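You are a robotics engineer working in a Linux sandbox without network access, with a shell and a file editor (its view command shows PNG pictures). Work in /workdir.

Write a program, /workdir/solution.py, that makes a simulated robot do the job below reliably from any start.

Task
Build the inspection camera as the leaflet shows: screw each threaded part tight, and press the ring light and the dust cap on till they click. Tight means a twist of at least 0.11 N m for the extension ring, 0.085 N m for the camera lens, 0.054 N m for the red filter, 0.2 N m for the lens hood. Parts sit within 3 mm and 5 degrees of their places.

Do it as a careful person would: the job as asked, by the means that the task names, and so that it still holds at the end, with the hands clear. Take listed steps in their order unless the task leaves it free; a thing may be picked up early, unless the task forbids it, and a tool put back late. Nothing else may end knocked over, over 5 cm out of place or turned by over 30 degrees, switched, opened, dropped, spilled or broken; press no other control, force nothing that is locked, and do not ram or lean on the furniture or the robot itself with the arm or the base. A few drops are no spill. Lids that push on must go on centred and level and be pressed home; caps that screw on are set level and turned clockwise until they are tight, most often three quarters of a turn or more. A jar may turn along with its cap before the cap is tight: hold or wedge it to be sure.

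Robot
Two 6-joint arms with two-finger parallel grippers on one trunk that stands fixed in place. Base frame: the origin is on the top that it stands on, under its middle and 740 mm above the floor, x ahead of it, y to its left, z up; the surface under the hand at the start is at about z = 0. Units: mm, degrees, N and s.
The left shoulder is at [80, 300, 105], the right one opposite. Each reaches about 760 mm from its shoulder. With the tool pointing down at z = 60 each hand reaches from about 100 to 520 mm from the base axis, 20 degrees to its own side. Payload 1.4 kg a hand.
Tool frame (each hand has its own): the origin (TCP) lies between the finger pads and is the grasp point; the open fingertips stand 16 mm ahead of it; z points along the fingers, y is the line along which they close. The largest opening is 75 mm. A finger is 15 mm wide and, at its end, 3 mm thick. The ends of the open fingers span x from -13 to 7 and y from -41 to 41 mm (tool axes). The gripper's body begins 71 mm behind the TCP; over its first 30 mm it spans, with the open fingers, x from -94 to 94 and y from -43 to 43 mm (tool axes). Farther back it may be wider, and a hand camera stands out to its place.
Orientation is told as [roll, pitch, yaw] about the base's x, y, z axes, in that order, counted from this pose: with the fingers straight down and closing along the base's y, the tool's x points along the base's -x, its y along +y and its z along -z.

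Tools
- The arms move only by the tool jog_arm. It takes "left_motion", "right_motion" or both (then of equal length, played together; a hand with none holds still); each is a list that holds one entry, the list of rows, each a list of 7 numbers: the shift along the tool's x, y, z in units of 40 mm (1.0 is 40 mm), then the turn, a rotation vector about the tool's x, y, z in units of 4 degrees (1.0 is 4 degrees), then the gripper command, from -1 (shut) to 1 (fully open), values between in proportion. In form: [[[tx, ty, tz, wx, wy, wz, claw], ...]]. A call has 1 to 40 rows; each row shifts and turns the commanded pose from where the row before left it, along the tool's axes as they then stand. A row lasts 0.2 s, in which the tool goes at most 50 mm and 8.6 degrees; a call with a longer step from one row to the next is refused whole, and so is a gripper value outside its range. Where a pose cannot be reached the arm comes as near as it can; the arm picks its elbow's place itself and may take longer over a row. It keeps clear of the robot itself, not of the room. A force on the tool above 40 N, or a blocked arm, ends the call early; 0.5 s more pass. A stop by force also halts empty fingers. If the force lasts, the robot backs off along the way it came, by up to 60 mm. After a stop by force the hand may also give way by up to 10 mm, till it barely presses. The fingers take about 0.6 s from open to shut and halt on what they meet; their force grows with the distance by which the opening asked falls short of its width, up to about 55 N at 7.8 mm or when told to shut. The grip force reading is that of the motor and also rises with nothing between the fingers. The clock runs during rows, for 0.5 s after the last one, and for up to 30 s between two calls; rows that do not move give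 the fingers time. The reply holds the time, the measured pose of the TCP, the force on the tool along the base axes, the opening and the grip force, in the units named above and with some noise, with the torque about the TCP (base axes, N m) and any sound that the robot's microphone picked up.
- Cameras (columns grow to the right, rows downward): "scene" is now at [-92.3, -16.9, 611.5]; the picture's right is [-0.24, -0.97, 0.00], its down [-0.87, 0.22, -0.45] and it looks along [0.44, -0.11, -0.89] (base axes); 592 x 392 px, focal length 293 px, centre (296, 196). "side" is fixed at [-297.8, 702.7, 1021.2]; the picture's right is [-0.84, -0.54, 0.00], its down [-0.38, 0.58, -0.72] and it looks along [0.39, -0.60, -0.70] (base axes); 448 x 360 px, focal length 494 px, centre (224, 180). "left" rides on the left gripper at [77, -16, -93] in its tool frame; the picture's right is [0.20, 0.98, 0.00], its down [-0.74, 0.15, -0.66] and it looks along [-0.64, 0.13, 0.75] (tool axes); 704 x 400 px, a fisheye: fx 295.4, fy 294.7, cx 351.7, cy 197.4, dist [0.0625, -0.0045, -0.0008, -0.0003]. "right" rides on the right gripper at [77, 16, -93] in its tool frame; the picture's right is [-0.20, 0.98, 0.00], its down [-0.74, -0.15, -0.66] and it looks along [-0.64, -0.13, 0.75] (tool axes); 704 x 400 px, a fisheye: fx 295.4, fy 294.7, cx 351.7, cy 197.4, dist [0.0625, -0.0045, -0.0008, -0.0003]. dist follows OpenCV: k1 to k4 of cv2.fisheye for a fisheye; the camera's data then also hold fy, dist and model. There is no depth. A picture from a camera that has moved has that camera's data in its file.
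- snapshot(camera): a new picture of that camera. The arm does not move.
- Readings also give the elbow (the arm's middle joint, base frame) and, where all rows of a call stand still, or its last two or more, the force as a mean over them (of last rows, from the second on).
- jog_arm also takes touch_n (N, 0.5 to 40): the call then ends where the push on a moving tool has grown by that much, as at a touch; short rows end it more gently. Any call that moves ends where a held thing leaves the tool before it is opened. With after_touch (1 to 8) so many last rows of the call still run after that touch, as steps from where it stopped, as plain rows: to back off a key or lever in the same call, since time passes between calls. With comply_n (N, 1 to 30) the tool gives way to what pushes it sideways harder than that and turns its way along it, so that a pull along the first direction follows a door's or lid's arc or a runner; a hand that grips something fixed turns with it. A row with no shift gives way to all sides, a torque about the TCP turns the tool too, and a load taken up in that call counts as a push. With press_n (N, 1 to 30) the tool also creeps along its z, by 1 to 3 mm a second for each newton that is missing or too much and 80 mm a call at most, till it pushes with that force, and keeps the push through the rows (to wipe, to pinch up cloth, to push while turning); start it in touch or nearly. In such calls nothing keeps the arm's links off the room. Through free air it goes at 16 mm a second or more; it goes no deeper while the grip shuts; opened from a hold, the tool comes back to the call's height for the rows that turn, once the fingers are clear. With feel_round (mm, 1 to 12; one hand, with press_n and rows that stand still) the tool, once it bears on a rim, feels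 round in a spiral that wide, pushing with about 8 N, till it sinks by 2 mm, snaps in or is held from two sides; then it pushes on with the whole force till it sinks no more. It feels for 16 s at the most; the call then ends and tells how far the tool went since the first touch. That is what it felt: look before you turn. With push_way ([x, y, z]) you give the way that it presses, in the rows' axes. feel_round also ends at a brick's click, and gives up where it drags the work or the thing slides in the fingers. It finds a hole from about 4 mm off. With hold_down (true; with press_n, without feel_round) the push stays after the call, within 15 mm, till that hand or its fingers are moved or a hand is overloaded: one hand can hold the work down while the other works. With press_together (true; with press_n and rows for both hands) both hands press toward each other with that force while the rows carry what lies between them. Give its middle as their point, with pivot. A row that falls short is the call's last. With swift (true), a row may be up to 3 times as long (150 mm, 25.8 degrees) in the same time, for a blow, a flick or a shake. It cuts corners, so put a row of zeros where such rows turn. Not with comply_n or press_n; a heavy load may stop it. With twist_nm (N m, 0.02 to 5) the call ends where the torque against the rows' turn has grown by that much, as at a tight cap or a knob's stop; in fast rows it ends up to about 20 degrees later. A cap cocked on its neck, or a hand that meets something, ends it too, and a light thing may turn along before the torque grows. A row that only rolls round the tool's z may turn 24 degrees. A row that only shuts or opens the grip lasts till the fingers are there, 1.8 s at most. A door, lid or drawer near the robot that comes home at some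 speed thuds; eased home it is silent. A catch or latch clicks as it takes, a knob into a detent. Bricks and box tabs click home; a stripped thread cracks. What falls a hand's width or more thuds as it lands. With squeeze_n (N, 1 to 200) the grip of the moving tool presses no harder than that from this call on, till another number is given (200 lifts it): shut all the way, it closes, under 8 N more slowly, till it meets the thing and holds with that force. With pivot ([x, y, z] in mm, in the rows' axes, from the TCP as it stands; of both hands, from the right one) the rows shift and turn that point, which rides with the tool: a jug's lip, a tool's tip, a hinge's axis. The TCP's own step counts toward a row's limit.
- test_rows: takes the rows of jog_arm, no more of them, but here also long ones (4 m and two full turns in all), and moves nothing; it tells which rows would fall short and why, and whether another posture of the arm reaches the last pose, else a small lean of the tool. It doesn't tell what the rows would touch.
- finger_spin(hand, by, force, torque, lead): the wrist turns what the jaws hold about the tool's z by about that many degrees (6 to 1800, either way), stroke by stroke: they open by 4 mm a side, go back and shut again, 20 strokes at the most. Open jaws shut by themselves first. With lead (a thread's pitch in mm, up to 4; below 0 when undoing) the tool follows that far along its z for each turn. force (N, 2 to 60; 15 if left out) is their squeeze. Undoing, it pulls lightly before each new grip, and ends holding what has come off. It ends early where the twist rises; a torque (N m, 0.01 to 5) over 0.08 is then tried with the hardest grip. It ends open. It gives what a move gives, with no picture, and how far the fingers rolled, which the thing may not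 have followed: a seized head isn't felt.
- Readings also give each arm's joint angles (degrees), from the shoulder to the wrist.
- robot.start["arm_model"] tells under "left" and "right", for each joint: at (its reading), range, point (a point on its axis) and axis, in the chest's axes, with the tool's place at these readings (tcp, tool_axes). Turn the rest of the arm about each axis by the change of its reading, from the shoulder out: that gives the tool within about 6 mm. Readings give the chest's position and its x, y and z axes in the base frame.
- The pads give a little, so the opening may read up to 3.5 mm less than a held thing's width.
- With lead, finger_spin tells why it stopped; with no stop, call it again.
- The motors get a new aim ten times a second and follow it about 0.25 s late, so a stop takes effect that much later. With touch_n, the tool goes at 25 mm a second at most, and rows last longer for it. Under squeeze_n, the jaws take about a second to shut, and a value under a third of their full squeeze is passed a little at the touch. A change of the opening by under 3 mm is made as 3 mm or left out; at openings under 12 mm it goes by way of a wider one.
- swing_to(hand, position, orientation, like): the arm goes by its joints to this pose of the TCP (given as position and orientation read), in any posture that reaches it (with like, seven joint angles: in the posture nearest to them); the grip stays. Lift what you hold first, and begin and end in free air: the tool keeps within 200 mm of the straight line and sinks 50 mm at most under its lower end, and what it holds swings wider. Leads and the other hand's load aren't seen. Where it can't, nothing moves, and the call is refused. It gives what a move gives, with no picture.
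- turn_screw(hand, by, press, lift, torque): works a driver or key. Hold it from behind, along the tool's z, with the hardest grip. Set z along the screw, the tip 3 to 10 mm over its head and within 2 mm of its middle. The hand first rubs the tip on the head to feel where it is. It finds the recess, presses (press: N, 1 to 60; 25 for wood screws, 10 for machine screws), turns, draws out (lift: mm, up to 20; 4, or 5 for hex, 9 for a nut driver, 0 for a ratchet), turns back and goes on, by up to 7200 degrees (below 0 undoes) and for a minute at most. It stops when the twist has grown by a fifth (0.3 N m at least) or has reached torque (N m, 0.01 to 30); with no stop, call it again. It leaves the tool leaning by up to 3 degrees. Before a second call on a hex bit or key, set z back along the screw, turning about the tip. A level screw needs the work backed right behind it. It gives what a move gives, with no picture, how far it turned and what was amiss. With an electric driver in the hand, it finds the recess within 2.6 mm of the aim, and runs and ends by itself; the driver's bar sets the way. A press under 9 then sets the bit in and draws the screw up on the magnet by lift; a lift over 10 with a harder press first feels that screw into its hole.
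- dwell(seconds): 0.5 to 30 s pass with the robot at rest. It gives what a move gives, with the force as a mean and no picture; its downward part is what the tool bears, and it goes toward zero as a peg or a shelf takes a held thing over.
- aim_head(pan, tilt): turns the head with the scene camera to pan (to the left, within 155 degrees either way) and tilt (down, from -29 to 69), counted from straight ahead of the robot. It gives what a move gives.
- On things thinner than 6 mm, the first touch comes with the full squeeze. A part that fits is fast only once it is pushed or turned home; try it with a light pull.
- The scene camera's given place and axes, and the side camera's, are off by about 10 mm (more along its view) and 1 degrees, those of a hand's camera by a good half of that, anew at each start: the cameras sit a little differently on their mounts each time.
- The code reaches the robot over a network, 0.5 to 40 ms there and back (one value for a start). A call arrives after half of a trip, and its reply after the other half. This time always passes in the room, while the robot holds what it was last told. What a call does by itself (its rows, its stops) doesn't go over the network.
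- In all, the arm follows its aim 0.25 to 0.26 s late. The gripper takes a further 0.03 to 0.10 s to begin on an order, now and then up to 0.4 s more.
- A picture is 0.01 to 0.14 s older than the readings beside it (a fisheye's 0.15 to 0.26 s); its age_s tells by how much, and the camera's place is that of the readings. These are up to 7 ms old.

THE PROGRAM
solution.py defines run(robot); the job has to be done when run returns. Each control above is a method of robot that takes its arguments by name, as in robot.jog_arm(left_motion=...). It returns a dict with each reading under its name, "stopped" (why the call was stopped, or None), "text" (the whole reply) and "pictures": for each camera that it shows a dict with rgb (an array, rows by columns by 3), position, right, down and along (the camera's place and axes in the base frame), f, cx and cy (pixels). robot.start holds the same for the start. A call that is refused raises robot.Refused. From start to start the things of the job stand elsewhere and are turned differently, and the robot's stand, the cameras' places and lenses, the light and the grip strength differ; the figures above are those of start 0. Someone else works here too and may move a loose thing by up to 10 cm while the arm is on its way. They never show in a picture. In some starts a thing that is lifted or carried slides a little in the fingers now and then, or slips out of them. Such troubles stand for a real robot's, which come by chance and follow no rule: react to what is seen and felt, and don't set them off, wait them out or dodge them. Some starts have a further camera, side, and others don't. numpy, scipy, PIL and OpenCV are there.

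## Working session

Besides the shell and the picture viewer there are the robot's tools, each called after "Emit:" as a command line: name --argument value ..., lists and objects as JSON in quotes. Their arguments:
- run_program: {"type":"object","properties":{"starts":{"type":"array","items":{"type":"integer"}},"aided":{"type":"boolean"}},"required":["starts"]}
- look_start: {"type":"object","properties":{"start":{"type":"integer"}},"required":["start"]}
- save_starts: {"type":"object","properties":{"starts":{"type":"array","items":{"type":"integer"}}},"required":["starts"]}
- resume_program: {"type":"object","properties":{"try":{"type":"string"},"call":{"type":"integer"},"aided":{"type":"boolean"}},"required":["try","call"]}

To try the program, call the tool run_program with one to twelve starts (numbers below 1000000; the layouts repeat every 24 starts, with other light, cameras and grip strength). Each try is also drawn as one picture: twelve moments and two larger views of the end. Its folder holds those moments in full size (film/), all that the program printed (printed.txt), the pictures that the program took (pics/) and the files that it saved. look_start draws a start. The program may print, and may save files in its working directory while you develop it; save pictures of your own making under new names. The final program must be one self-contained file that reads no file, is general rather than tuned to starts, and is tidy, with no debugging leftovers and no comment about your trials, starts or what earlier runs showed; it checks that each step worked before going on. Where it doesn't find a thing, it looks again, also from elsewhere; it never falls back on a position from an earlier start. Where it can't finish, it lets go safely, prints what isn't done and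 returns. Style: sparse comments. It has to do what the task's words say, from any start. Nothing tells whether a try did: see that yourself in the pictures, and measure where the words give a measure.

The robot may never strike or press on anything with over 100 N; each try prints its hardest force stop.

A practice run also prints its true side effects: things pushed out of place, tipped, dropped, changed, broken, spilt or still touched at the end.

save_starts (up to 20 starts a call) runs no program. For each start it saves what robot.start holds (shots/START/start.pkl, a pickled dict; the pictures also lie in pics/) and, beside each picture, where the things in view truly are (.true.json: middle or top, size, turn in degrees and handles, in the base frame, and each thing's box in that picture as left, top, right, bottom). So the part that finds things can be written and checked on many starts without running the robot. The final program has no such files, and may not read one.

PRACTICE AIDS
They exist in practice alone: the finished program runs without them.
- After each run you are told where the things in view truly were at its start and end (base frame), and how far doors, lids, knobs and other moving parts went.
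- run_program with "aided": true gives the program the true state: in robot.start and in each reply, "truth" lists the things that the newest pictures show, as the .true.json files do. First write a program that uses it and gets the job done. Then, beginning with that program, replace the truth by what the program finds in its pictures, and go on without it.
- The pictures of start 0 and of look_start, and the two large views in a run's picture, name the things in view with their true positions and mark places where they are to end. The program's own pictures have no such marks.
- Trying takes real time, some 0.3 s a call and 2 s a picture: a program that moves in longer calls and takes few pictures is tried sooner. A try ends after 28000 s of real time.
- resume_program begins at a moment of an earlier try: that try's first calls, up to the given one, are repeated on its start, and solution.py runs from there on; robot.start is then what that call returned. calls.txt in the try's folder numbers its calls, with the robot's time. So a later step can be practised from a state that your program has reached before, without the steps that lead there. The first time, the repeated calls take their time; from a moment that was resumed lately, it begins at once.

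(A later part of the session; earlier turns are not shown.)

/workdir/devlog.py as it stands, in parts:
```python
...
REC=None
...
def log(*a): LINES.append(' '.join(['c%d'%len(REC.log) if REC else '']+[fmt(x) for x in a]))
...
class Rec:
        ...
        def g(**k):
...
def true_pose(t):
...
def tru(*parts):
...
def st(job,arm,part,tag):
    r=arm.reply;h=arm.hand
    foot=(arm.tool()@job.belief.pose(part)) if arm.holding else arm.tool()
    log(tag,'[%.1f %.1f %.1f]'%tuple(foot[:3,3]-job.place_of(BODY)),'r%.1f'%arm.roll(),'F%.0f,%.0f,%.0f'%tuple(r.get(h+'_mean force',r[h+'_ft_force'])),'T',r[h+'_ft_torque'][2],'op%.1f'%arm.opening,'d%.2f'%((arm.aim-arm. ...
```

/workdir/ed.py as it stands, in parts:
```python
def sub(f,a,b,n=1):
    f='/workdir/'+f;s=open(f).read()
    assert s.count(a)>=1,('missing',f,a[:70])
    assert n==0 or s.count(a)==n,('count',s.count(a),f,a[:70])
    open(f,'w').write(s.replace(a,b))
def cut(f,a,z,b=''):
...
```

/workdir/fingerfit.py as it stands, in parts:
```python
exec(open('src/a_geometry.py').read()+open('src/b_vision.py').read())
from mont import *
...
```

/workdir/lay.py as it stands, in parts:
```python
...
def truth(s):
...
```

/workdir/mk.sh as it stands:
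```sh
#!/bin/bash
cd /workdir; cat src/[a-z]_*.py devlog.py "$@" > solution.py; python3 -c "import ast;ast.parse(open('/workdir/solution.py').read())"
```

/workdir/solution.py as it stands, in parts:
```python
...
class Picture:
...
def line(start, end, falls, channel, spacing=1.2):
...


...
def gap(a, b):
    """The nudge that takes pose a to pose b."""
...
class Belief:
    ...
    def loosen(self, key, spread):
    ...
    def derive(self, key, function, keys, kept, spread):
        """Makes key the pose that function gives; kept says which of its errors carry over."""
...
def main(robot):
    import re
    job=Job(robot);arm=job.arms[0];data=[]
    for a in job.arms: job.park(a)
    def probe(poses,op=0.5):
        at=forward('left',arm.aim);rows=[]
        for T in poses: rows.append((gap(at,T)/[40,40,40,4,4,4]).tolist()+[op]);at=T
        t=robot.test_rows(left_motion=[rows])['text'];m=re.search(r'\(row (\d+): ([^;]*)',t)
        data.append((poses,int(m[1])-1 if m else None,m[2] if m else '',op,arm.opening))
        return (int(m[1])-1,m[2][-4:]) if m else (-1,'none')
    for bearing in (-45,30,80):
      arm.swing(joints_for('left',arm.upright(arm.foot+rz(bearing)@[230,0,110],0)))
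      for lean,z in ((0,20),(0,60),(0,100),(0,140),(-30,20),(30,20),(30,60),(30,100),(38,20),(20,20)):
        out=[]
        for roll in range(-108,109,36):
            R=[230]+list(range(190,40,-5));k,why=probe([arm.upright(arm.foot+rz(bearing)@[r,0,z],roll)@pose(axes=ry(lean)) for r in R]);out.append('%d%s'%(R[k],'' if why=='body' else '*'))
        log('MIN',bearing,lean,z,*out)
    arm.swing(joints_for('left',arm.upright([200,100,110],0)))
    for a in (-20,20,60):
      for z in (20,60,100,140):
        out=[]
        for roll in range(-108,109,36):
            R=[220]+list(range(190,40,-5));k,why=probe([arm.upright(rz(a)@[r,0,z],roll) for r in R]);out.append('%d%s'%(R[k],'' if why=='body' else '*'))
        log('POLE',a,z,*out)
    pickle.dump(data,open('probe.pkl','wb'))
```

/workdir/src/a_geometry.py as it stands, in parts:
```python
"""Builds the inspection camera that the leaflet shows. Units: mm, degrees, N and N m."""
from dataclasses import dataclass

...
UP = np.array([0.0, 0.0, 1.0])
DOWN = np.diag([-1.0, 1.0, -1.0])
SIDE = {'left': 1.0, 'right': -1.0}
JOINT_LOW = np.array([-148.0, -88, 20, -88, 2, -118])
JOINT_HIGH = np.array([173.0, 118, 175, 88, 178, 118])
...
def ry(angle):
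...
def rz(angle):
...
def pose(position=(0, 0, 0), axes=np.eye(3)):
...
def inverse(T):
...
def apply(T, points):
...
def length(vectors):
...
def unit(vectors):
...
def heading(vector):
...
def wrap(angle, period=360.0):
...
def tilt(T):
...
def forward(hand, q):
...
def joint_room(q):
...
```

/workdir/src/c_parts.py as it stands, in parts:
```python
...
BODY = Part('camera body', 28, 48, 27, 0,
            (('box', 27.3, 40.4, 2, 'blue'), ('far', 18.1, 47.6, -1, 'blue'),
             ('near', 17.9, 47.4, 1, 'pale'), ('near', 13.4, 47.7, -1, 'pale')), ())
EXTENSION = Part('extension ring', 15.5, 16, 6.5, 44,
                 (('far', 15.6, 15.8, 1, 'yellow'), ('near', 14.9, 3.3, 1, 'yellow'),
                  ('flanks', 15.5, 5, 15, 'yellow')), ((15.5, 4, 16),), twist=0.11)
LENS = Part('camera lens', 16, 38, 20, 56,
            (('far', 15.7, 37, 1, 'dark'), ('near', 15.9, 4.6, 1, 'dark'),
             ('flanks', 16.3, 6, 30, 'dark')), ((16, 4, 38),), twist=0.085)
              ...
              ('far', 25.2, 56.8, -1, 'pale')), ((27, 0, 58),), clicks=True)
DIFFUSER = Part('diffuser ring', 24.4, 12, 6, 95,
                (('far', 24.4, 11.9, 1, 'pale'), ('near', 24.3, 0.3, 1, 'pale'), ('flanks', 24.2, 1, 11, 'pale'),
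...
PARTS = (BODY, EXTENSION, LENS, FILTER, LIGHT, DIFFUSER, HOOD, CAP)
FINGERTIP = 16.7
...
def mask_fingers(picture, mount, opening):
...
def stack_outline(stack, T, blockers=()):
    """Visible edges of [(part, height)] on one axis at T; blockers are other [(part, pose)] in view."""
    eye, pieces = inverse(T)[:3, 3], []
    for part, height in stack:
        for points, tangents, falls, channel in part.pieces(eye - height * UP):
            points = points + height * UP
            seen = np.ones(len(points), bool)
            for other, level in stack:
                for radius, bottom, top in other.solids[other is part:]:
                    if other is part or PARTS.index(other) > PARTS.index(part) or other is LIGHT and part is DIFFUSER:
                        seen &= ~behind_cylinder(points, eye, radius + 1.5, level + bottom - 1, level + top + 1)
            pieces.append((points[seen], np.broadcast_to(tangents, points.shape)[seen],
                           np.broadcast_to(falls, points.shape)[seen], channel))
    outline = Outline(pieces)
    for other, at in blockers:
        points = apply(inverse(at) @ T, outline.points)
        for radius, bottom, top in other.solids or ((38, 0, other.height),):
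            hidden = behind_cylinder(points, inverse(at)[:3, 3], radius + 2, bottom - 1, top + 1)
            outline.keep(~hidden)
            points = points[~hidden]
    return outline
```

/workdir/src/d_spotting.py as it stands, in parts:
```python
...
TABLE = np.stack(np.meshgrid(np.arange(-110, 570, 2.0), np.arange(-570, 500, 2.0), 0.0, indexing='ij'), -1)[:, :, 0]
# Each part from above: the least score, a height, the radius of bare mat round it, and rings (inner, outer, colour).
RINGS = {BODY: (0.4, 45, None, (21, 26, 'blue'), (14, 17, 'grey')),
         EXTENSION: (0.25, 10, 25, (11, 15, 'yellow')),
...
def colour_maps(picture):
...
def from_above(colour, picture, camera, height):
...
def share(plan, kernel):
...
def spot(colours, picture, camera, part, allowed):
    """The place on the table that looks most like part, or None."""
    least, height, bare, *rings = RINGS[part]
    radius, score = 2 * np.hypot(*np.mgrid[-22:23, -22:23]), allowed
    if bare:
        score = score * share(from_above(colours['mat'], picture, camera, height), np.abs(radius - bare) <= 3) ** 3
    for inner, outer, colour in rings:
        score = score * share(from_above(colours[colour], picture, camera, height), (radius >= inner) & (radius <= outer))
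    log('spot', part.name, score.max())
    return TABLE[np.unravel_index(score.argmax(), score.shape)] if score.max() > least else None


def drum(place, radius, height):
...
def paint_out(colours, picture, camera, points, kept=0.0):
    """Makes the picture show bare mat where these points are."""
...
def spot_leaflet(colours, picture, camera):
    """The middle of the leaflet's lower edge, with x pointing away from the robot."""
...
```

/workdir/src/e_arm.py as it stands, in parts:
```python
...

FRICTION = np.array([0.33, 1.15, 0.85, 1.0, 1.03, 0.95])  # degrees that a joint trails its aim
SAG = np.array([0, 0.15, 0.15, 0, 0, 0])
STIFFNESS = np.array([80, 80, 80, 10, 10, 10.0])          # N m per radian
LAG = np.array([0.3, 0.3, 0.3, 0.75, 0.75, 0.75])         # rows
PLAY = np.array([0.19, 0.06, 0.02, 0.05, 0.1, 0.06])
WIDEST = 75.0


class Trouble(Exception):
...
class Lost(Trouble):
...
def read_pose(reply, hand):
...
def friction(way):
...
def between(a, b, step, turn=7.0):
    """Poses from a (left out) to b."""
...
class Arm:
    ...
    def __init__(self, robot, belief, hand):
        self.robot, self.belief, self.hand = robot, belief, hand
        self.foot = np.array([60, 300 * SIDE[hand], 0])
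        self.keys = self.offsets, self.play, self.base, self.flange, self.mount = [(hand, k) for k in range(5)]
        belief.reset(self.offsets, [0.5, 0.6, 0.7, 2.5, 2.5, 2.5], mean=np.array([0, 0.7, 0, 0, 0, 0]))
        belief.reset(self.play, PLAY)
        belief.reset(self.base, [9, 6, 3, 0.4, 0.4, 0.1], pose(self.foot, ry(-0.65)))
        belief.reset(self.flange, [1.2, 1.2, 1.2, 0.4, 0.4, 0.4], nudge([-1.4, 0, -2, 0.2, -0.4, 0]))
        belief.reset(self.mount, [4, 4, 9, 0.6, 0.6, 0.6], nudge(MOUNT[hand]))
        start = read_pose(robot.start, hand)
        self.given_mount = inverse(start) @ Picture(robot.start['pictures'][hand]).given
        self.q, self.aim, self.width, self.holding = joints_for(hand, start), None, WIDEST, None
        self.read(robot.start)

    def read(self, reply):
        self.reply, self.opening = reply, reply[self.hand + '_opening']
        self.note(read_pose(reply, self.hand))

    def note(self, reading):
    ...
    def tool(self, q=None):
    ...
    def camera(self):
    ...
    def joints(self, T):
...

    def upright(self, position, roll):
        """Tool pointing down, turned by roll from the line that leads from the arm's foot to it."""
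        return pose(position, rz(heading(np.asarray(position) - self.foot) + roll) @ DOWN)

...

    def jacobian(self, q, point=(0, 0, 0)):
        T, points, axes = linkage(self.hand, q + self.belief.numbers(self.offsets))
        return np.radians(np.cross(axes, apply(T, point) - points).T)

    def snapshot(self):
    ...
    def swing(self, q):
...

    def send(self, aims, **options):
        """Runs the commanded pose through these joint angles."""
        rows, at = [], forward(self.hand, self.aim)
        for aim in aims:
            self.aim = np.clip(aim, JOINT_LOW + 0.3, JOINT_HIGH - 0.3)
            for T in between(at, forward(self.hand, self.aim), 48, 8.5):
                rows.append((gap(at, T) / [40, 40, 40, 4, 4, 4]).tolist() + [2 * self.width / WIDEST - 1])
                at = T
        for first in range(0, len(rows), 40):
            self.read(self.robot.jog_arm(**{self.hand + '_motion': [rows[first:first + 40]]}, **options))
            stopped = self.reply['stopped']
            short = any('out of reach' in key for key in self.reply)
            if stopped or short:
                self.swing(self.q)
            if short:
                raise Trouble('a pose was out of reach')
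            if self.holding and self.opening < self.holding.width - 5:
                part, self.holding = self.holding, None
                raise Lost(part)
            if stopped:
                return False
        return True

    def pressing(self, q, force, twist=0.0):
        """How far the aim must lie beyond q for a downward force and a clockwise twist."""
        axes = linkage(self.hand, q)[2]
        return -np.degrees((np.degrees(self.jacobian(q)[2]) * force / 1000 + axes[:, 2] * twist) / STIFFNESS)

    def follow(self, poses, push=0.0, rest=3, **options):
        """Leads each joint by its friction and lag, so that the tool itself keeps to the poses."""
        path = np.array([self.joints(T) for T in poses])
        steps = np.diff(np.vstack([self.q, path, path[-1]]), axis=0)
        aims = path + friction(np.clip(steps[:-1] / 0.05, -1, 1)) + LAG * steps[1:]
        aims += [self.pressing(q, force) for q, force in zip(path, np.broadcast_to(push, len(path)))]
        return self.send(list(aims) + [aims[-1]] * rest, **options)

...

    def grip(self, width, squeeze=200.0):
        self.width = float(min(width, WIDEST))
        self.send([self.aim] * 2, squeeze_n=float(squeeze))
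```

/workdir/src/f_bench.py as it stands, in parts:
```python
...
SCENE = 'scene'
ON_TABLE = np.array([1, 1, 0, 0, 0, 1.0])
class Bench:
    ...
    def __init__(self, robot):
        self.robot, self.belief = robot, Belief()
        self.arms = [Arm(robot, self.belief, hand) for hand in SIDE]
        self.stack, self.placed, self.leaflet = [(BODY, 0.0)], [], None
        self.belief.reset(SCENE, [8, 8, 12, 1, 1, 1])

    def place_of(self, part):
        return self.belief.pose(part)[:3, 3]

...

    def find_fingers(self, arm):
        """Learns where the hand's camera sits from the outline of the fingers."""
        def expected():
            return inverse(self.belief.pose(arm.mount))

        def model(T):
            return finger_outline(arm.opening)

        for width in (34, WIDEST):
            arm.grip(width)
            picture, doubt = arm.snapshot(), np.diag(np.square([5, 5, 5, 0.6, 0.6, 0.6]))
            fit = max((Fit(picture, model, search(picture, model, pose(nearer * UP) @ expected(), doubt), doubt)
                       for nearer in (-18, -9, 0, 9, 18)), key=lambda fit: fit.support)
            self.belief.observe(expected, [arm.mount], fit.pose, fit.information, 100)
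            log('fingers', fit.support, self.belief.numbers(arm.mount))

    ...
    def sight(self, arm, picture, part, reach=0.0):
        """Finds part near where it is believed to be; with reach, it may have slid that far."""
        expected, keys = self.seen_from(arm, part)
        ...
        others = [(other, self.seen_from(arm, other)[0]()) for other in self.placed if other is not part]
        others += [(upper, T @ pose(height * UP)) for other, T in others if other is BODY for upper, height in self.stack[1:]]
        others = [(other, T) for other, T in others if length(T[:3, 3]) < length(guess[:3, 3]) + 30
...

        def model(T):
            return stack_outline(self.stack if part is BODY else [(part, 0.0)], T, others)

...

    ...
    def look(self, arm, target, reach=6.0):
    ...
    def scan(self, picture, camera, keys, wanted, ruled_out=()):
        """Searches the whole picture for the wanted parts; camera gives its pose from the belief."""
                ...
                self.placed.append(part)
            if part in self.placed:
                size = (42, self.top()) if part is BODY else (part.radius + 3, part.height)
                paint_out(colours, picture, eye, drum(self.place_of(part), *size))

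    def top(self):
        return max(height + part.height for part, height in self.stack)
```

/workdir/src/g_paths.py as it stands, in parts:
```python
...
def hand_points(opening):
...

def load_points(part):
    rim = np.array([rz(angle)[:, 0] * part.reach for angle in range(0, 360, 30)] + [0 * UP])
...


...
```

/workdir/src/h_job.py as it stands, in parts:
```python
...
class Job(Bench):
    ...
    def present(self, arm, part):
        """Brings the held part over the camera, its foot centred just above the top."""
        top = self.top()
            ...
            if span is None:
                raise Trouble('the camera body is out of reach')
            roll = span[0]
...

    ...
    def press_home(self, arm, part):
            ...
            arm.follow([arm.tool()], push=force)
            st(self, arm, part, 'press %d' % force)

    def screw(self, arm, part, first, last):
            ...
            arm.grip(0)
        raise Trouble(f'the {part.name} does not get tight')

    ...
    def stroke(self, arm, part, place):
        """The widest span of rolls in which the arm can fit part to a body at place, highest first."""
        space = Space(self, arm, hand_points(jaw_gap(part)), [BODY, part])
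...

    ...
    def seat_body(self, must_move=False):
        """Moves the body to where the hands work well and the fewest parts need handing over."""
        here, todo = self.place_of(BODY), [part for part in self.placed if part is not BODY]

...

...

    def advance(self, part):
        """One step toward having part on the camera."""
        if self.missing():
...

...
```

```bash
cd /workdir; cat > p1.py <<'E'
from ed import *
f='src/e_arm.py'
sub(f,"[0.33, 1.15, 0.85, 1.0, 1.03, 0.95]","[0.37, 1.17, 1.05, 1.05, 1.0, 0.85]")
sub(f,"[0, 0.15, 0.15, 0, 0, 0]","[0, 0.14, 0.25, 0, 0, 0]")
sub(f,"        self.read(robot.start)\n","        self.heard = ''\n        self.read(robot.start)\n")
sub(f,"        self.note(read_pose(reply, self.hand))\n","        self.heard += str(reply.get('heard', ''))\n        self.note(read_pose(reply, self.hand))\n")
cut(f,"    def upright(","    def jacobian",'''    def pointing(self, position, roll, lean=0.0):
        """Tool pointing down, turned by roll from the line to the arm's foot, leaning about its closing line."""
        return pose(position, rz(heading(position - self.foot) + roll) @ DOWN @ ry(lean))

    def stance(self, T=None):
        T = self.tool() if T is None else T
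        return wrap(heading(T[:3, 1]) - 90 - heading(T[:3, 3] - self.foot)), np.degrees(np.arcsin(T[2, 0]))

    def raised(self, T, rise):
        """T lifted by as much of rise as the joints allow."""
        lifted = [pose(z * UP) @ T for z in np.arange(rise, 0, -3.0)]
        return next((high for high in lifted if joint_room(self.joints(high)) > 3.5), T)

''')
cut(f,"    def send(","    def pressing",'''    def rows(self, poses):
        poses = [forward(self.hand, self.aim)] + poses
        return [(gap(a, b) / [40, 40, 40, 4, 4, 4]).tolist() + [2 * self.width / WIDEST - 1]
                for a, b in zip(poses, poses[1:])]

    def allows(self, poses):
        """Asks whether the arm can take these poses without meeting the robot itself."""
        outward = unit((poses[0][:3, 3] - self.foot) * [1, 1, 0])
        start = [self.pointing(self.foot + 240 * way + 110 * UP, 0) for way in (np.eye(3)[0], outward)]
        rows = self.rows([forward(self.hand, self.joints(T)) for T in start + poses])
        short = self.robot.test_rows(**{self.hand + '_motion': [rows]}).get(self.hand + ' hand would fall short', '')
        return all(int(row) <= len(start) for row in re.findall(r'\\d+', short.partition('(')[0]))

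    def send(self, aims, **options):
        """Runs the commanded pose through these joint angles."""
        aims, poses = np.clip(aims, JOINT_LOW + 0.3, JOINT_HIGH - 0.3), [forward(self.hand, self.aim)]
        for aim in aims:
            poses += between(poses[-1], forward(self.hand, aim), 48, 8.5)
        rows, self.aim = self.rows(poses[1:]), aims[-1]
        for first in range(0, len(rows), 40):
            self.read(self.robot.jog_arm(**{self.hand + '_motion': [rows[first:first + 40]]}, **options))
            halted = self.reply['stopped'] or any('out of reach' in key for key in self.reply)
            if halted:
                self.swing(self.q)
            if self.holding and self.opening < self.holding.width - 5:
                part, self.holding = self.holding, None
                raise Lost(part)
            if halted:
                raise Trouble(f'the {self.hand} arm was halted')

''')
cut(f,"    def follow(","    def grip(",'''    def follow(self, poses, push=0.0, rest=3):
        """Leads each joint by its friction and lag, so that the tool itself keeps to the poses."""
        path = np.array([self.joints(T) for T in poses])
        steps = np.diff(np.vstack([self.q, path, path[-1]]), axis=0)
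        aims = path + friction(np.clip(steps[:-1] / 0.05, -1, 1)) + LAG * steps[1:]
        aims += [self.pressing(q, push - BODY_WEIGHT * (self.holding is BODY)) for q in path]
        self.send(list(aims) + [aims[-1]] * rest)

    def move(self, T, step=25.0, push=0.0):
        self.follow(between(self.tool(), T, step), push)

    def turn(self, T, centre, angle, step, push=0.0):
        """Turns the tool from T on, clockwise about the plumb line through centre."""
        angles = np.linspace(0, angle, int(abs(angle) / step) + 2)[1:]
        self.follow([pose(centre, rz(-a)) @ pose(-centre) @ T for a in angles], push)

    def twist(self):
        """The clockwise twist that the last joint passes on after it has come to rest."""
        return np.radians(SIDE[self.hand] * (self.q - self.aim)[5] - FRICTION[5]) * STIFFNESS[5]

    def settle(self, T, point=(0, 0, FINGERTIP), across=0.7, along=1.2):
        """Brings a point of the tool to where it lies at T: the height first, then the wrist trims sideways."""
        stuck = np.zeros(6)
        for _ in range(8):
            miss = apply(T, point) - apply(self.tool(), point)
            q, change = self.q, self.joints(T) - self.q
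            if abs(miss[2]) < along and np.abs(change[:3]).max() < 0.7 and abs(change[5]) < 2:
                if length(miss[:2]) < across:
                    return
                change = np.r_[0, 0, 0, np.linalg.solve(self.jacobian(q, point)[:2, 3:5], miss[:2]), 0]
            way = np.sign(change) * (np.abs(change) > 0.08)
            kick = 0.5 * (np.abs(change) < 0.6) + 0.3 * stuck
            self.send([q + change + friction(way * lead) for lead in [1 + kick] + [1 + 0.2 * stuck] * 3 + [0.5]])
            stuck = (stuck + 1) * ((self.q - q) * way < 0.3 * change * way)
        log('unsettled', miss)

''')
sub(f,"WIDEST = 75.0\n","WIDEST = 75.0\nBODY_WEIGHT = 3.0\n")
sub('src/a_geometry.py',"from dataclasses","import re\nfrom dataclasses")

f='src/g_paths.py'
cut(f,"def load_points",None,'''def load_points(part, held):
    return np.vstack([hand_points(part.width), apply(held, drum(0 * UP, part.reach, 4)[::3]), held[:3, 3]])


def off_posts(points, posts):
    """Distance from the nearest of some upright cylinders (x, y, radius, top)."""
    return np.maximum(length(points[:, None, :2] - posts[:, :2]) - posts[:, 2], points[:, 2:] - posts[:, 3]).min()


def off_pole(points):
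    return np.hypot(points[:, 0] + 0.22 * (points[:, 2] - 50), points[:, 1]).min() - 26


class Space:
    """The free room for one hand, given as points in its tool frame."""

    def __init__(self, bench, arm, points, without=()):
        self.arm, self.points, self.leaflet = arm, points, inverse(bench.leaflet)
        posts = [(0, 0, 50, 55), (0, 0, 36, 105)]
        posts += [(*other.foot[:2], 45, 120) if other is arm else (*other.foot[:2], 90, 450) for other in bench.arms]
        for part in bench.placed:
            if part not in without and part is not arm.holding:
                posts += bench.posts(part)
        self.posts = np.array(posts, float)
        self.guarded = np.array([(0, 0, 59, 147), (*arm.foot[:2], 80, 126), (*arm.foot[:2], 49, 400)])

    def room(self, T):
        """How far the hand at T is from other things, and from where the robot may hold it off itself."""
        q = self.arm.joints(T)
        if joint_room(q) < 2.5:
            return np.array([-100, -100])
        points, read = apply(T, self.points), apply(forward(self.arm.hand, q), self.points)
        x, y, z = apply(self.leaflet, points).T
        leaflet = np.maximum(0.45 * z - 0.89 * x - 4, np.abs(y) - 225).min()
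        plate = (np.abs(read - self.arm.foot) - [52, 117, 80]).max(1).min()
        return np.array([min(off_posts(points, self.posts), off_pole(points), leaflet, z[self.points[:, 2] < 0].min()),
                         min(off_posts(read, self.guarded), off_pole(read), plate)])

    def least(self, poses):
        return np.min([self.room(T) for T in poses], axis=0)

    def polar(self, T):
        offset = T[:3, 3] - self.arm.foot
        roll, lean = self.arm.stance(T)
        return np.array([length(offset[:2]), heading(offset), offset[2], np.clip(roll, -119, 119), lean])

    def leg(self, a, b):
        """Poses between two (radius, bearing, z, roll, lean), on a curve round the arm's foot."""
        count = int(max(length((b - a)[:3] / [20, 4, 20]), length((b - a)[3:]) / 7, abs((b - a)[1:4:2].sum()) / 7)) + 1
        for radius, bearing, z, roll, lean in np.linspace(a, b, count + 1)[1:]:
            yield self.arm.pointing(self.arm.foot + rz(bearing) @ [radius, 0, z], roll, lean)

    def route(self, T):
        """The shortest clear way to T among those that rise, cross by at most one stop, and sink."""
        start, end = self.polar(self.arm.tool()), self.polar(T)
        lowest, ways = max(start[2], end[2]), [[start, end]]
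        for z in [lowest] + [z for z in (95, 120, 145, 165) if z > lowest + 8]:
            stops = [np.array([radius, bearing, z, roll, 0]) for radius in (190, 250, 310) for roll in (start[3], end[3])
                     for bearing in np.linspace(start[1], end[1], 3)]
            for rise, sink in ((z, z), (z, end[2]), (start[2], z), (start[2], end[2])):
                for nearest in (0, 180):
                    first, last = (np.r_[max(s[0], nearest), s[1], level, s[3:]] for s, level in ((start, rise), (end, sink)))
                    ways += [[start, first, last, end]] + [[start, first, stop, last, end] for stop in stops]
        ways.sort(key=lambda way: length(np.diff(way, axis=0) * [1, 5, 1, 1, 1]).sum())
        ends, known = self.least([*self.leg(start, start), T]), {}

        def clear(a, b, needed):
            key = (*a, *b, *needed)
            if key not in known:
                known[key] = all((self.room(step) > needed).all() for step in self.leg(a, b))
            return known[key]

        for needed in ((np.clip(ends[0] - 1, 4, 14), min(0, ends[1] - 1)), (min(3, ends[0] - 1), min(-8, ends[1] - 3))):
            for way in ways:
                legs = [(a, b) for a, b in zip(way, way[1:]) if length(a - b) > 0.5] or [(start, end)]
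                if all(clear(a, b, np.maximum(needed, [-5, -60])) for a, b in legs):
                    return [step for a, b in legs for step in self.leg(a, b)]
        raise Trouble('there is no clear way')
''')

f='src/f_bench.py'
cut(f,"    def place_of(","    def find_fingers",'''    def base_of(self, part):
        return BODY if part in self.stack else part

    def pose_of(self, part):
        return self.belief.pose(self.base_of(part)) @ pose(self.stack.get(part, 0) * UP)

    def place_of(self, part):
        return self.pose_of(part)[:3, 3]

    def posts(self, part):
        """Upright cylinders (x, y, radius, top) that enclose a part and what is built on it."""
        T = self.pose_of(part)
        if part is BODY:
            return [(*T[:2, 3], part.reach, 41), (*T[:2, 3], 19, part.height)] + [
                post for upper in self.stack if upper is not BODY for post in self.posts(upper)]
        x, y, z = apply(T, part.height / 2 * UP)
        if tilt(T) > 20:
            return [(x, y, np.hypot(part.radius, part.height / 2), z + part.radius)]
        return [(x, y, part.radius, z + part.height / 2)]

    def top(self, part=BODY):
        return max(post[3] for post in self.posts(part))

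    def parking(self, arm):
        return arm.pointing([230, 430 * SIDE[arm.hand], 140], 0)

''')
cut(f,"\n    def top(self):",None,"")
sub(f,"[(BODY, 0.0)], [], None","{BODY: 0.0}, [], None")
sub(f,"for upper, height in self.stack[1:]]","\n                   for upper, height in self.stack.items() if height]")
sub(f,"self.stack if part is BODY else [(part, 0.0)]","self.stack if part is BODY else {part: 0}")
sub(f,"[(part, 0.0)]","{part: 0}",2)
sub(f,"""                size = (42, self.top()) if part is BODY else (part.radius + 3, part.height)
                paint_out(colours, picture, eye, drum(self.place_of(part), *size))""","""                for x, y, radius, top in self.posts(part):
                    paint_out(colours, picture, eye, drum([x, y, 0], radius + 3, top))""")
sub(f,"            if part in self.placed:\n","            if part in self.placed and all(part is not arm.holding for arm in self.arms):\n")
sub('src/c_parts.py',"of [(part, height)] on","of {part: height} on")
sub('src/c_parts.py',"in stack:","in stack.items():",2)
sub('src/c_parts.py',"24.4, 12, 6, 95","24.4, 12, 6.5, 94")
sub('src/d_spotting.py',"BODY: (0.4, 45, None, (21, 26, 'blue'), (14, 17, 'grey'))","BODY: (0.1, 28, 62, (10, 32, 'blue'))")
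cut('src/d_spotting.py',"    radius, score = 2 *","    for inner","""    radius = 2 * np.hypot(*np.mgrid[-33:34, -33:34])
    score = allowed * share(from_above(colours['mat'], picture, camera, height), np.abs(radius - bare) <= 3) ** 3
""")
E
python3 p1.py; cat > src/h_hands.py <<'E'


# ---------------------------------------------------------------- handling the parts

STROKE = 108.0
PAD = 5.0  # from the fingertips back to the middle of a hold


def jaw_gap(part):
    return min(WIDEST, part.width + 22)


class Hands(Bench):
    """Finds, picks up and sets down parts, with one arm at work at a time."""

    def __init__(self, robot):
        super().__init__(robot)
        self.active, self.surveyed = None, []

    def travel(self, arm, T):
        if self.active not in (None, arm):
            self.retire()
        self.active = arm
        points = hand_points(max(arm.width, arm.opening))
        if arm.holding:
            points = load_points(arm.holding, self.belief.pose(arm.holding))
        arm.follow(Space(self, arm, points).route(T))
        if (np.abs(arm.aim - arm.q) > 1.6 * FRICTION + 0.5).any() and arm.holding is not BODY:
            log('resync', arm.aim - arm.q)
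            arm.swing(arm.q)

    def retire(self):
        arm = self.active
        if arm:
            self.travel(arm, self.parking(arm))
            arm.swing(arm.q)
        self.active = None

    def missing(self):
        return [part for part in PARTS if self.base_of(part) is part and part not in self.placed]

    def find(self):
        """Looks for the parts whose places are unknown: with the head, then with each hand."""
        self.retire()
        for pan, down in ((0, 62), (-35, 58), (35, 58)):
            self.robot.aim_head(pan=pan, tilt=down)
            picture = Picture(self.robot.snapshot(camera=SCENE)['pictures'][SCENE])
            if self.leaflet is None:
                self.leaflet = spot_leaflet(colour_maps(picture), picture, picture.given)[1]
            self.scan(picture, lambda: picture.given @ self.belief.pose(SCENE), [SCENE], self.missing())
            if not self.missing():
                return
        for arm in self.arms:
            side = SIDE[arm.hand]
            for bearing, radius, roll in ((40, 210, 0), (20, 160, 100), (-20, 160, -100), (0, 270, 0), (-45, 270, 0), (-70, 200, -60)):
                try:
                    self.travel(arm, arm.pointing(arm.foot + rz(side * bearing) @ [radius, 0, 130], side * roll))
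                except Trouble:
                    continue
                picture = arm.snapshot()
                mask_fingers(picture, self.belief.pose(arm.mount), arm.opening)
                self.scan(picture, arm.camera, arm.keys, self.missing())
                if not self.missing():
                    return
        raise Trouble('not found: ' + ', '.join(part.name for part in self.missing()))

    def survey(self, arm):
        """Looks at one part from three sides, which shows how the arm's readings are off."""
        if arm in self.surveyed:
            return
        self.surveyed.append(arm)
        space = Space(self, arm, hand_points(WIDEST))

        def views(part):
            return [arm.pointing(self.place_of(part) + max(z, self.top(part) + 35) * UP, roll)
                    for z, roll in ((125, 0), (100, -90), (100, 90))]

        part = min(self.placed, key=lambda part: abs(length(self.place_of(part) - arm.foot) - 270) + self.top(part)
                   - 20 * min(*space.least(views(part)), 20))
        for k in range(3):
            if (space.room(views(part)[k]) > (12, 0)).all():
                self.travel(arm, views(part)[k])
                self.look(arm, part)

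    def gripping(self, arm, part, T, roll, lean=0.0):
        """The tool pose that has the fingers on a part at T, square to the body's sides."""
        height = max(part.grip, self.top() - 82) if part is BODY else part.grip
        point = apply(T, (height + PAD) * UP)
        if part is BODY:
            roll += wrap(heading(T[:3, 0]) - heading(point - arm.foot) - roll, 90)
        return arm.pointing(point, roll, lean) @ pose((PAD - FINGERTIP) * UP)

    def best_of(self, arm, part, options, rise):
        """Of some (cost, tool pose), the best that leaves the open hand room from rise above it on, or None."""
        space, ranked = Space(self, arm, hand_points(jaw_gap(part)), [part]), []
        for cost, T in options:
            way = [pose(z * UP) @ T for z in (rise, rise / 2, 0)]
            if space.room(T)[0] > 3:
                room, own = space.least(way)
                if room > 3 and own > -45:
                    ranked.append((cost - min(room, 16) - min(own, 6) / 3, own, way))
        for _, own, way in sorted(ranked, key=lambda entry: entry[0])[:6]:
            if own > 3 or arm.allows(way + [pose(rz(angle) @ [5, 0, -2]) @ way[-1] for angle in (0, 90, 180, 270)]):
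                return way[-1]
        return None

    def grasp(self, arm, part, T, leans=(0,)):
        """The best stance for picking up a part at T, or None."""
        rolls = np.arange(-135, 136, 90) if part is BODY else np.arange(-STROKE, STROKE + 1, 12)
        options = [(abs(roll - STROKE) / 100 + abs(lean) / 5, self.gripping(arm, part, T, roll, lean))
                   for roll in rolls for lean in leans]
        best = self.best_of(arm, part, options, max(45, (self.top() if part is BODY else part.height) - part.grip + 10))
        return None if best is None else arm.stance(best @ pose((FINGERTIP - PAD) * UP))

    def reach_for(self, arm, part, stance):
        """Lowers the open hand round the part, looking on the way whether it is still there."""
        self.survey(arm)
        base = self.base_of(part)

        def goal(rise):
            return arm.raised(self.gripping(arm, part, self.pose_of(part), *stance), rise)

        def check(slack):
            if not self.look(arm, base, min(slack, 25)):
                raise Lost(base)
            if length((goal(0) - arm.tool())[:2, 3]) > slack:
                raise Trouble(f'the {part.name} has moved')

        arm.width, clear = jaw_gap(part), self.top(part) + 7 + FINGERTIP - goal(0)[2, 3]
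        self.travel(arm, goal(max(clear + 22, 65)))
        check(20)
        arm.move(goal(clear), 12)
        arm.settle(goal(clear), across=2, along=3)
        check(6)
        arm.move(goal(1), 6)
        check(6)
        arm.settle(goal(0), across=1.0)

    def shut_on(self, arm, part, squeeze=200.0):
        arm.grip(0, squeeze)
        if abs(arm.opening + 1 - part.width) > 3:
            log('bad grip', arm.opening)
            raise Lost(part)

    def pick(self, arm, part, stance):
        def in_hand():
            T = inverse(arm.tool()) @ self.belief.pose(part)
            return pose(T[:3, 3] * [1, 0, 1], ry(np.degrees(np.arctan2(-T[0, 2], -T[2, 2]))) @ DOWN)

        self.reach_for(arm, part, stance)
        self.shut_on(arm, part, 200 if part is BODY else 45)
        kept = np.array([1, 0, 1, 0, 1, 0])
        self.belief.derive(part, in_hand, arm.keys + [part], kept, 0.25 + 0.25 * kept)
        arm.holding = part
        log('picked', part.name, arm.hand, *stance, arm.opening)
        arm.move(arm.raised(arm.tool(), 25), 10)
        self.look(arm, part)

    def carrying(self, arm, place, roll):
        """The tool pose that stands the held part upright with its foot at place."""
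        held = self.belief.pose(arm.holding)
        lean = np.degrees(np.arctan2(held[0, 2], -held[2, 2]))
        return arm.pointing(place, roll, lean) @ pose(-held[:3, 3])

    def foot(self, arm):
        return apply(arm.tool(), self.belief.pose(arm.holding)[:3, 3])

    def set_down(self, arm, place, roll):
        def on_table():
            T = arm.tool() @ self.belief.pose(part)
            return pose(T[:3, 3] * [1, 1, 0], rz(heading(T[:3, 0])))

        part = arm.holding
        self.travel(arm, arm.raised(self.carrying(arm, place, roll), 25))
        self.look(arm, part)
        arm.move(self.carrying(arm, place + 6 * UP, roll), 10)
        arm.move(self.carrying(arm, place - UP, roll), 2)
        arm.follow([arm.tool()], push=6)
        self.belief.derive(part, on_table, arm.keys + [part], ON_TABLE, [1.5, 1.5, 0.1, 0.05, 0.05, 2 * (part is BODY)])
        self.let_go(arm, part)
        if not self.look(arm, part):
            raise Lost(part)

    def let_go(self, arm, part):
        arm.holding = None
        arm.follow([arm.tool()], rest=1)
        arm.grip(jaw_gap(part))
        arm.move(arm.raised(arm.tool(), self.top(part) + FINGERTIP + 16 - arm.tool()[2, 3]), 8)

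    def free_places(self, part, gap):
        posts = np.array([post for other in self.placed if other is not part for post in self.posts(other)]).reshape(-1, 4)
        return [place for place in TABLE[125:231:8, 160:411:8].reshape(-1, 3)
                if (length(place[:2] - posts[:, :2]) > part.reach + posts[:, 2] + gap).all()]

    def carry(self, part, places):
        """Takes part to the first of the places where one hand can put it; the hand leans if it has to."""
        arms = sorted(self.arms, key=lambda arm: length(self.place_of(part) - arm.foot))
        for leans in ((0,), (15, -15, 30, -30)):
            stances = [(arm, stance) for arm in arms for stance in [self.grasp(arm, part, self.pose_of(part), leans)] if stance]
            for place in places() if stances else ():
                for arm, stance in stances:
                    there = self.grasp(arm, part, pose(place, rz(heading(place - arm.foot) + 10)), stance[1:])
                    if there:
                        self.pick(arm, part, stance)
                        self.set_down(arm, place, there[0])
                        log('carried', part.name, arm.hand, place)
                        return True
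        return False
E
rm src/h_job.py; cat > src/j_job.py <<'E'


# ---------------------------------------------------------------- the job

class Job(Hands):
    def __init__(self, robot):
        super().__init__(robot)
        self.todo, self.seated = list(PARTS[1:]), False

    def stroke(self, arm, part, place):
        """The widest span of rolls in which the arm can fit part to a body at place, highest first."""
        space = Space(self, arm, hand_points(jaw_gap(part)), [BODY, part])
        above = max(other.seat + other.height for other in PARTS[:PARTS.index(part)])
        low, high = (place + (z + part.grip + FINGERTIP) * UP for z in (part.seat, above + 14))
        spans = [[]]
        for roll in np.arange(STROKE, -STROKE - 1, -18):
            if space.least([arm.pointing(at, roll) for at in (low, low + 4 * UP if spans[-1] else high)]).min() > 0:
                spans[-1].append(roll)
            else:
                spans.append([])
        span = max(spans, key=len)
        return (span[0], span[-1]) if len(span) > 5 * bool(part.twist) else None

    def seat_body(self, must_move):
        """Moves the body to where the hands work well and the fewest parts need handing over."""
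        here, loose = self.place_of(BODY), [self.place_of(part) for part in self.placed if part is not BODY]

        def cost(place):
            builders = [arm for arm in self.arms if 185 < length(place - arm.foot) < 352]
            handed = sum(all(length(other - arm.foot) > 440 for arm in builders) for other in loose)
            crowding = sum(max(0, 110 - length(self.place_of(part) - place)) / 40
                           for part in self.placed if part not in (BODY, EXTENSION, LENS))
            return handed + crowding * (1 + 9 * must_move) + 20 * (not builders) + (place is not here) + length(place - here) / 400

        def suitable():
            for place in sorted(self.free_places(BODY, 12) + [here] * (not must_move), key=cost):
                if any(all(self.stroke(arm, part, place) for part in self.todo) for arm in self.arms):
                    yield place

        if next(suitable(), here) is not here:
            return self.carry(BODY, lambda: (place for place in suitable() if length(place - here) > 15))
        return False

    def present(self, arm, part):
        """Brings the held part over the camera, its foot centred just above the top."""
        top, place = self.top(), self.place_of(BODY)
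        span = self.stroke(arm, part, place)
        if span is None:
            raise Trouble('the camera body is out of reach')
        self.travel(arm, arm.raised(self.carrying(arm, place + top * UP, span[0]), 20))
        for height, slack in ((8, 20), (4, 6), (4, 6)):
            if not self.look(arm, BODY, slack):
                raise Lost(BODY)
            if length((self.place_of(BODY) - self.foot(arm))[:2]) > 20:
                raise Trouble('the camera body has moved')
            goal = self.carrying(arm, self.place_of(BODY) + (top + height) * UP, span[0])
            if height > 4:
                arm.move(goal, 6)
            else:
                arm.settle(goal, self.belief.pose(part)[:3, 3], along=1.8)
        st(self, arm, part, 'over')

    def insert(self, arm, part):
        """Lets the held part down and stirs it under a light push, so that it drops into its seat."""
        roll, centre, top = arm.stance()[0], self.place_of(BODY), self.top()
        arm.move(self.carrying(arm, centre + (top - 2) * UP, roll), 1.5)
        for radius in (1.2, 2.2, 3.2):
            T = self.carrying(arm, centre + min(top, self.foot(arm)[2]) * UP, roll)
            arm.follow([pose(rz(60 * k) @ [share * radius, 0, 0]) @ T for k, share in enumerate([0.5] + [1] * 6 + [0.5, 0])], push=4)
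            st(self, arm, part, 'stirred')
            if part.seat > top - 5 or self.foot(arm)[2] < top - 3:
                break
        else:
            raise Trouble(f'the {part.name} does not go in')
        if self.foot(arm)[2] > part.seat + 5:
            arm.move(self.carrying(arm, centre + (part.seat + 3) * UP, roll), 4)
            st(self, arm, part, 'deep')
        arm.holding = None
        self.placed.remove(part)
        self.stack[part] = part.seat + 1

    def screw(self, arm, part, first, last):
        """Turns the part stroke by stroke until it twice takes well over the twist asked; the push holds the body."""
        wanted, push, tight, turned = 1.5 * part.twist + 0.08, 9, 0, 0.0
        self.shut_on(arm, part)
        T = arm.tool()
        for _ in range(90):
            if arm.stance(T)[0] - last < 12:
                T = self.regrip(arm, part, first)
            angle, step = (min(72, arm.stance(T)[0] - last), 6) if push == 9 else (11, 2)
            centre = self.place_of(BODY)
            arm.turn(T, centre, angle, step, push)
            T, turned, twist = pose(centre, rz(-angle)) @ pose(-centre) @ T, turned + angle, arm.twist()
            st(self, arm, part, '  turned %d p%d tw%.2f' % (turned, push, twist))
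            tight = tight + 1 if twist > wanted else 0
            if tight == 2:
                return
            if turned > 2500:
                break
            if not tight:
                push = 9 if twist < 0.09 else min(34, max(push + 4, 60 * wanted))
            push = max(push, 10 * tight)
        raise Trouble(f'the {part.name} does not get tight')

    def regrip(self, arm, part, roll):
        arm.follow([arm.tool()], rest=1)
        arm.grip(part.width + 16)
        now = arm.stance()[0]
        arm.turn(pose(UP) @ self.gripping(arm, part, self.pose_of(part), now), self.place_of(BODY), now - roll, 8)
        self.inspect(arm, part)
        arm.settle(self.gripping(arm, part, self.pose_of(part), roll), across=0.9)
        self.shut_on(arm, part)
        return arm.tool()

    def press_home(self, arm, part):
        self.shut_on(arm, part)
        T = arm.tool()
        for force in (12, 18, 23, 28, 32, 36):
            if 'snap' in arm.heard or 'click' in arm.heard:
                return
            T[2, 3] = arm.tool()[2, 3] - 1
            arm.follow([T], push=force)
            st(self, arm, part, '  press %d' % force)
        raise Trouble(f'the {part.name} does not click')

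    def inspect(self, arm, part):
        self.belief.loosen(BODY, [1, 1, 0, 0, 0, 8])
        if not self.look(arm, BODY):
            raise Lost(BODY)

    def fasten(self, arm, part):
        if part.twist:
            self.screw(arm, part, *self.stroke(arm, part, self.place_of(BODY)))
        elif part.clicks:
            self.press_home(arm, part)
        st(self, arm, part, 'done')
        self.stack[part] = part.seat
        self.let_go(arm, part)
        self.todo.remove(part)
        self.inspect(arm, part)
        log('MOUNTED', tru(part, BODY))

    def advance(self, part):
        """One step toward having part on the camera."""
        if self.missing():
            self.find()
        if not self.seated:
            for arm in self.arms:
                self.survey(arm)
            self.seat_body(must_move=False)
            self.seated = True
        body = self.place_of(BODY)
        builders = sorted((arm for arm in self.arms if self.stroke(arm, part, body)),
                          key=lambda arm: length(self.place_of(part) - arm.foot) + length(body - arm.foot))
        for arm in builders:
            arm.heard = ''
            if part in self.stack:
                self.reach_for(arm, part, self.stroke(arm, part, body)[:1])
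                return self.fasten(arm, part)
            stance = self.grasp(arm, part, self.pose_of(part))
            if stance:
                self.pick(arm, part, stance)
                self.present(arm, part)
                self.insert(arm, part)
                return self.fasten(arm, part)

        def handy():
            places = [place for place in self.free_places(part, 25) if length(place - body) > 115
                      and any(185 < length(place - arm.foot) < 410 for arm in builders)]
            places.sort(key=lambda place: length(place - self.place_of(part)))
            return (place for place in places if any(self.grasp(arm, part, pose(place)) for arm in builders))

        if not (builders and self.carry(part, handy) or self.seat_body(must_move=True)):
            raise Trouble(f'no hand can bring the {part.name} to the camera')

    def recover(self, trouble):
        arm = self.active
        if arm:
            if not arm.holding:
                arm.follow([arm.tool()], rest=1)
                arm.grip(max(arm.width, arm.opening + 16))
            if length((arm.tool() - self.parking(arm))[:3, 3]) > 30:
                arm.move(arm.raised(arm.tool(), 60), 8)
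        if isinstance(trouble, Lost) and trouble.part in self.placed:
            self.placed.remove(trouble.part)
        if arm and arm.holding:
            if self.missing():
                self.find()
            part, here = arm.holding, arm.tool()[:3, 3] * [1, 1, 0]
            for place in sorted(self.free_places(part, 45), key=lambda place: length(place - here)):
                stance = self.grasp(arm, part, pose(place), arm.stance()[1:])
                if stance:
                    return self.set_down(arm, place, stance[0])

    def build(self):
        for arm in self.arms:
            arm.swing(arm.joints(self.parking(arm)))
            self.find_fingers(arm)
        for part in PARTS[1:]:
            for _ in range(6):
                if part not in self.todo:
                    break
                try:
                    self.advance(part)
                except Trouble as trouble:
                    log('TROUBLE', trouble, tru(part, BODY))
                    self.recover(trouble)
            else:
                break
        self.retire()
E
python3 - <<'E'
import sys;sys.path.insert(0,'/workdir')
from ed import *
cut('devlog.py',"    log(tag,'[",None,"""    a,b=(true_pose(REC.truth[p.name])[:3,3] if p.name in REC.truth else np.zeros(3) for p in(part,BODY));g=lambda p,k:REC.truth.get(p.name,{}).get(k,0)
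    log(tag,'[%.1f %.1f %.1f]'%tuple(foot[:3,3]-job.place_of(BODY)),'r%.0f'%arm.stance()[0],'F%.0f'%r.get(h+'_mean force',r[h+'_ft_force'])[2],'T',r[h+'_ft_torque'][2],'true %.0f,%.0f,%.0f'%tuple(a-b),'t%d y%d | %.0f,%.0f y%d'%(g(part,'tilt'),wrap(g(part,'yaw')-g(BODY,'yaw')),b[0],b[1],g(BODY,'yaw')))
""")
sub('src/f_bench.py',"""    def top(self, part=BODY):
        return max(post[3] for post in self.posts(part))""","""    def top(self, part=BODY):
        if part is BODY:
            return max(height + upper.height for upper, height in self.stack.items())
        return self.posts(part)[0][3]""")
E
./mk.sh e9.py; python3 -m pyflakes solution.py 2>&1 | head -3; grep -n "upright(\|\.roll(\|\.park(" solution.py
```

```text
python3.13: No module named pyflakes
404:        border = np.vstack([np.linspace(a, b, 5) for a, b in zip(corners, np.roll(corners, -1, 0))])
```

Emit:
run_program --starts '[4]' --aided true

```text
start 4: the program ran to its end; ended at 1165 s after 629 calls; force stops 0; side effects: none; picture: runs/017_start4/film.png
truly, at the start (base frame, mm): camera body middle [215.0, -95.0, 24.0], turned 80.0 degrees; diffuser ring middle [262.0, -1.0, 6.0], turned -7.0 degrees; extension ring middle [325.0, 170.0, 8.0], turned -143.0 degrees; camera lens middle [262.0, 180.0, 19.0], turned 125.0 degrees; red filter middle [118.0, 68.0, 6.0], turned 22.0 degrees; ring light middle [306.0, -96.0, 29.0], turned 104.0 degrees; lens hood middle [332.0, -243.0, 11.0], turned -31.0 degrees; dust cap middle [282.0, 93.0, 10.0], turned -15.0 degrees; leaflet middle [558.0, 42.0, 133.0], turned -94.0 degrees
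truly, at the end (base frame, mm): camera body middle [147.0, -34.0, 24.0], turned 78.0 degrees; diffuser ring middle [151.0, -35.0, 100.0], turned -38.0 degrees; extension ring middle [151.0, -35.0, 52.0], turned 26.0 degrees; camera lens middle [151.0, -35.0, 75.0], turned 4.0 degrees; red filter middle [151.0, -35.0, 97.0], turned 37.0 degrees; ring light middle [151.0, -35.0, 71.0], turned 78.0 degrees; lens hood middle [151.0, -35.0, 104.0], turned -77.0 degrees; dust cap middle [151.0, -35.0, 120.0], turned -6.0 degrees
```

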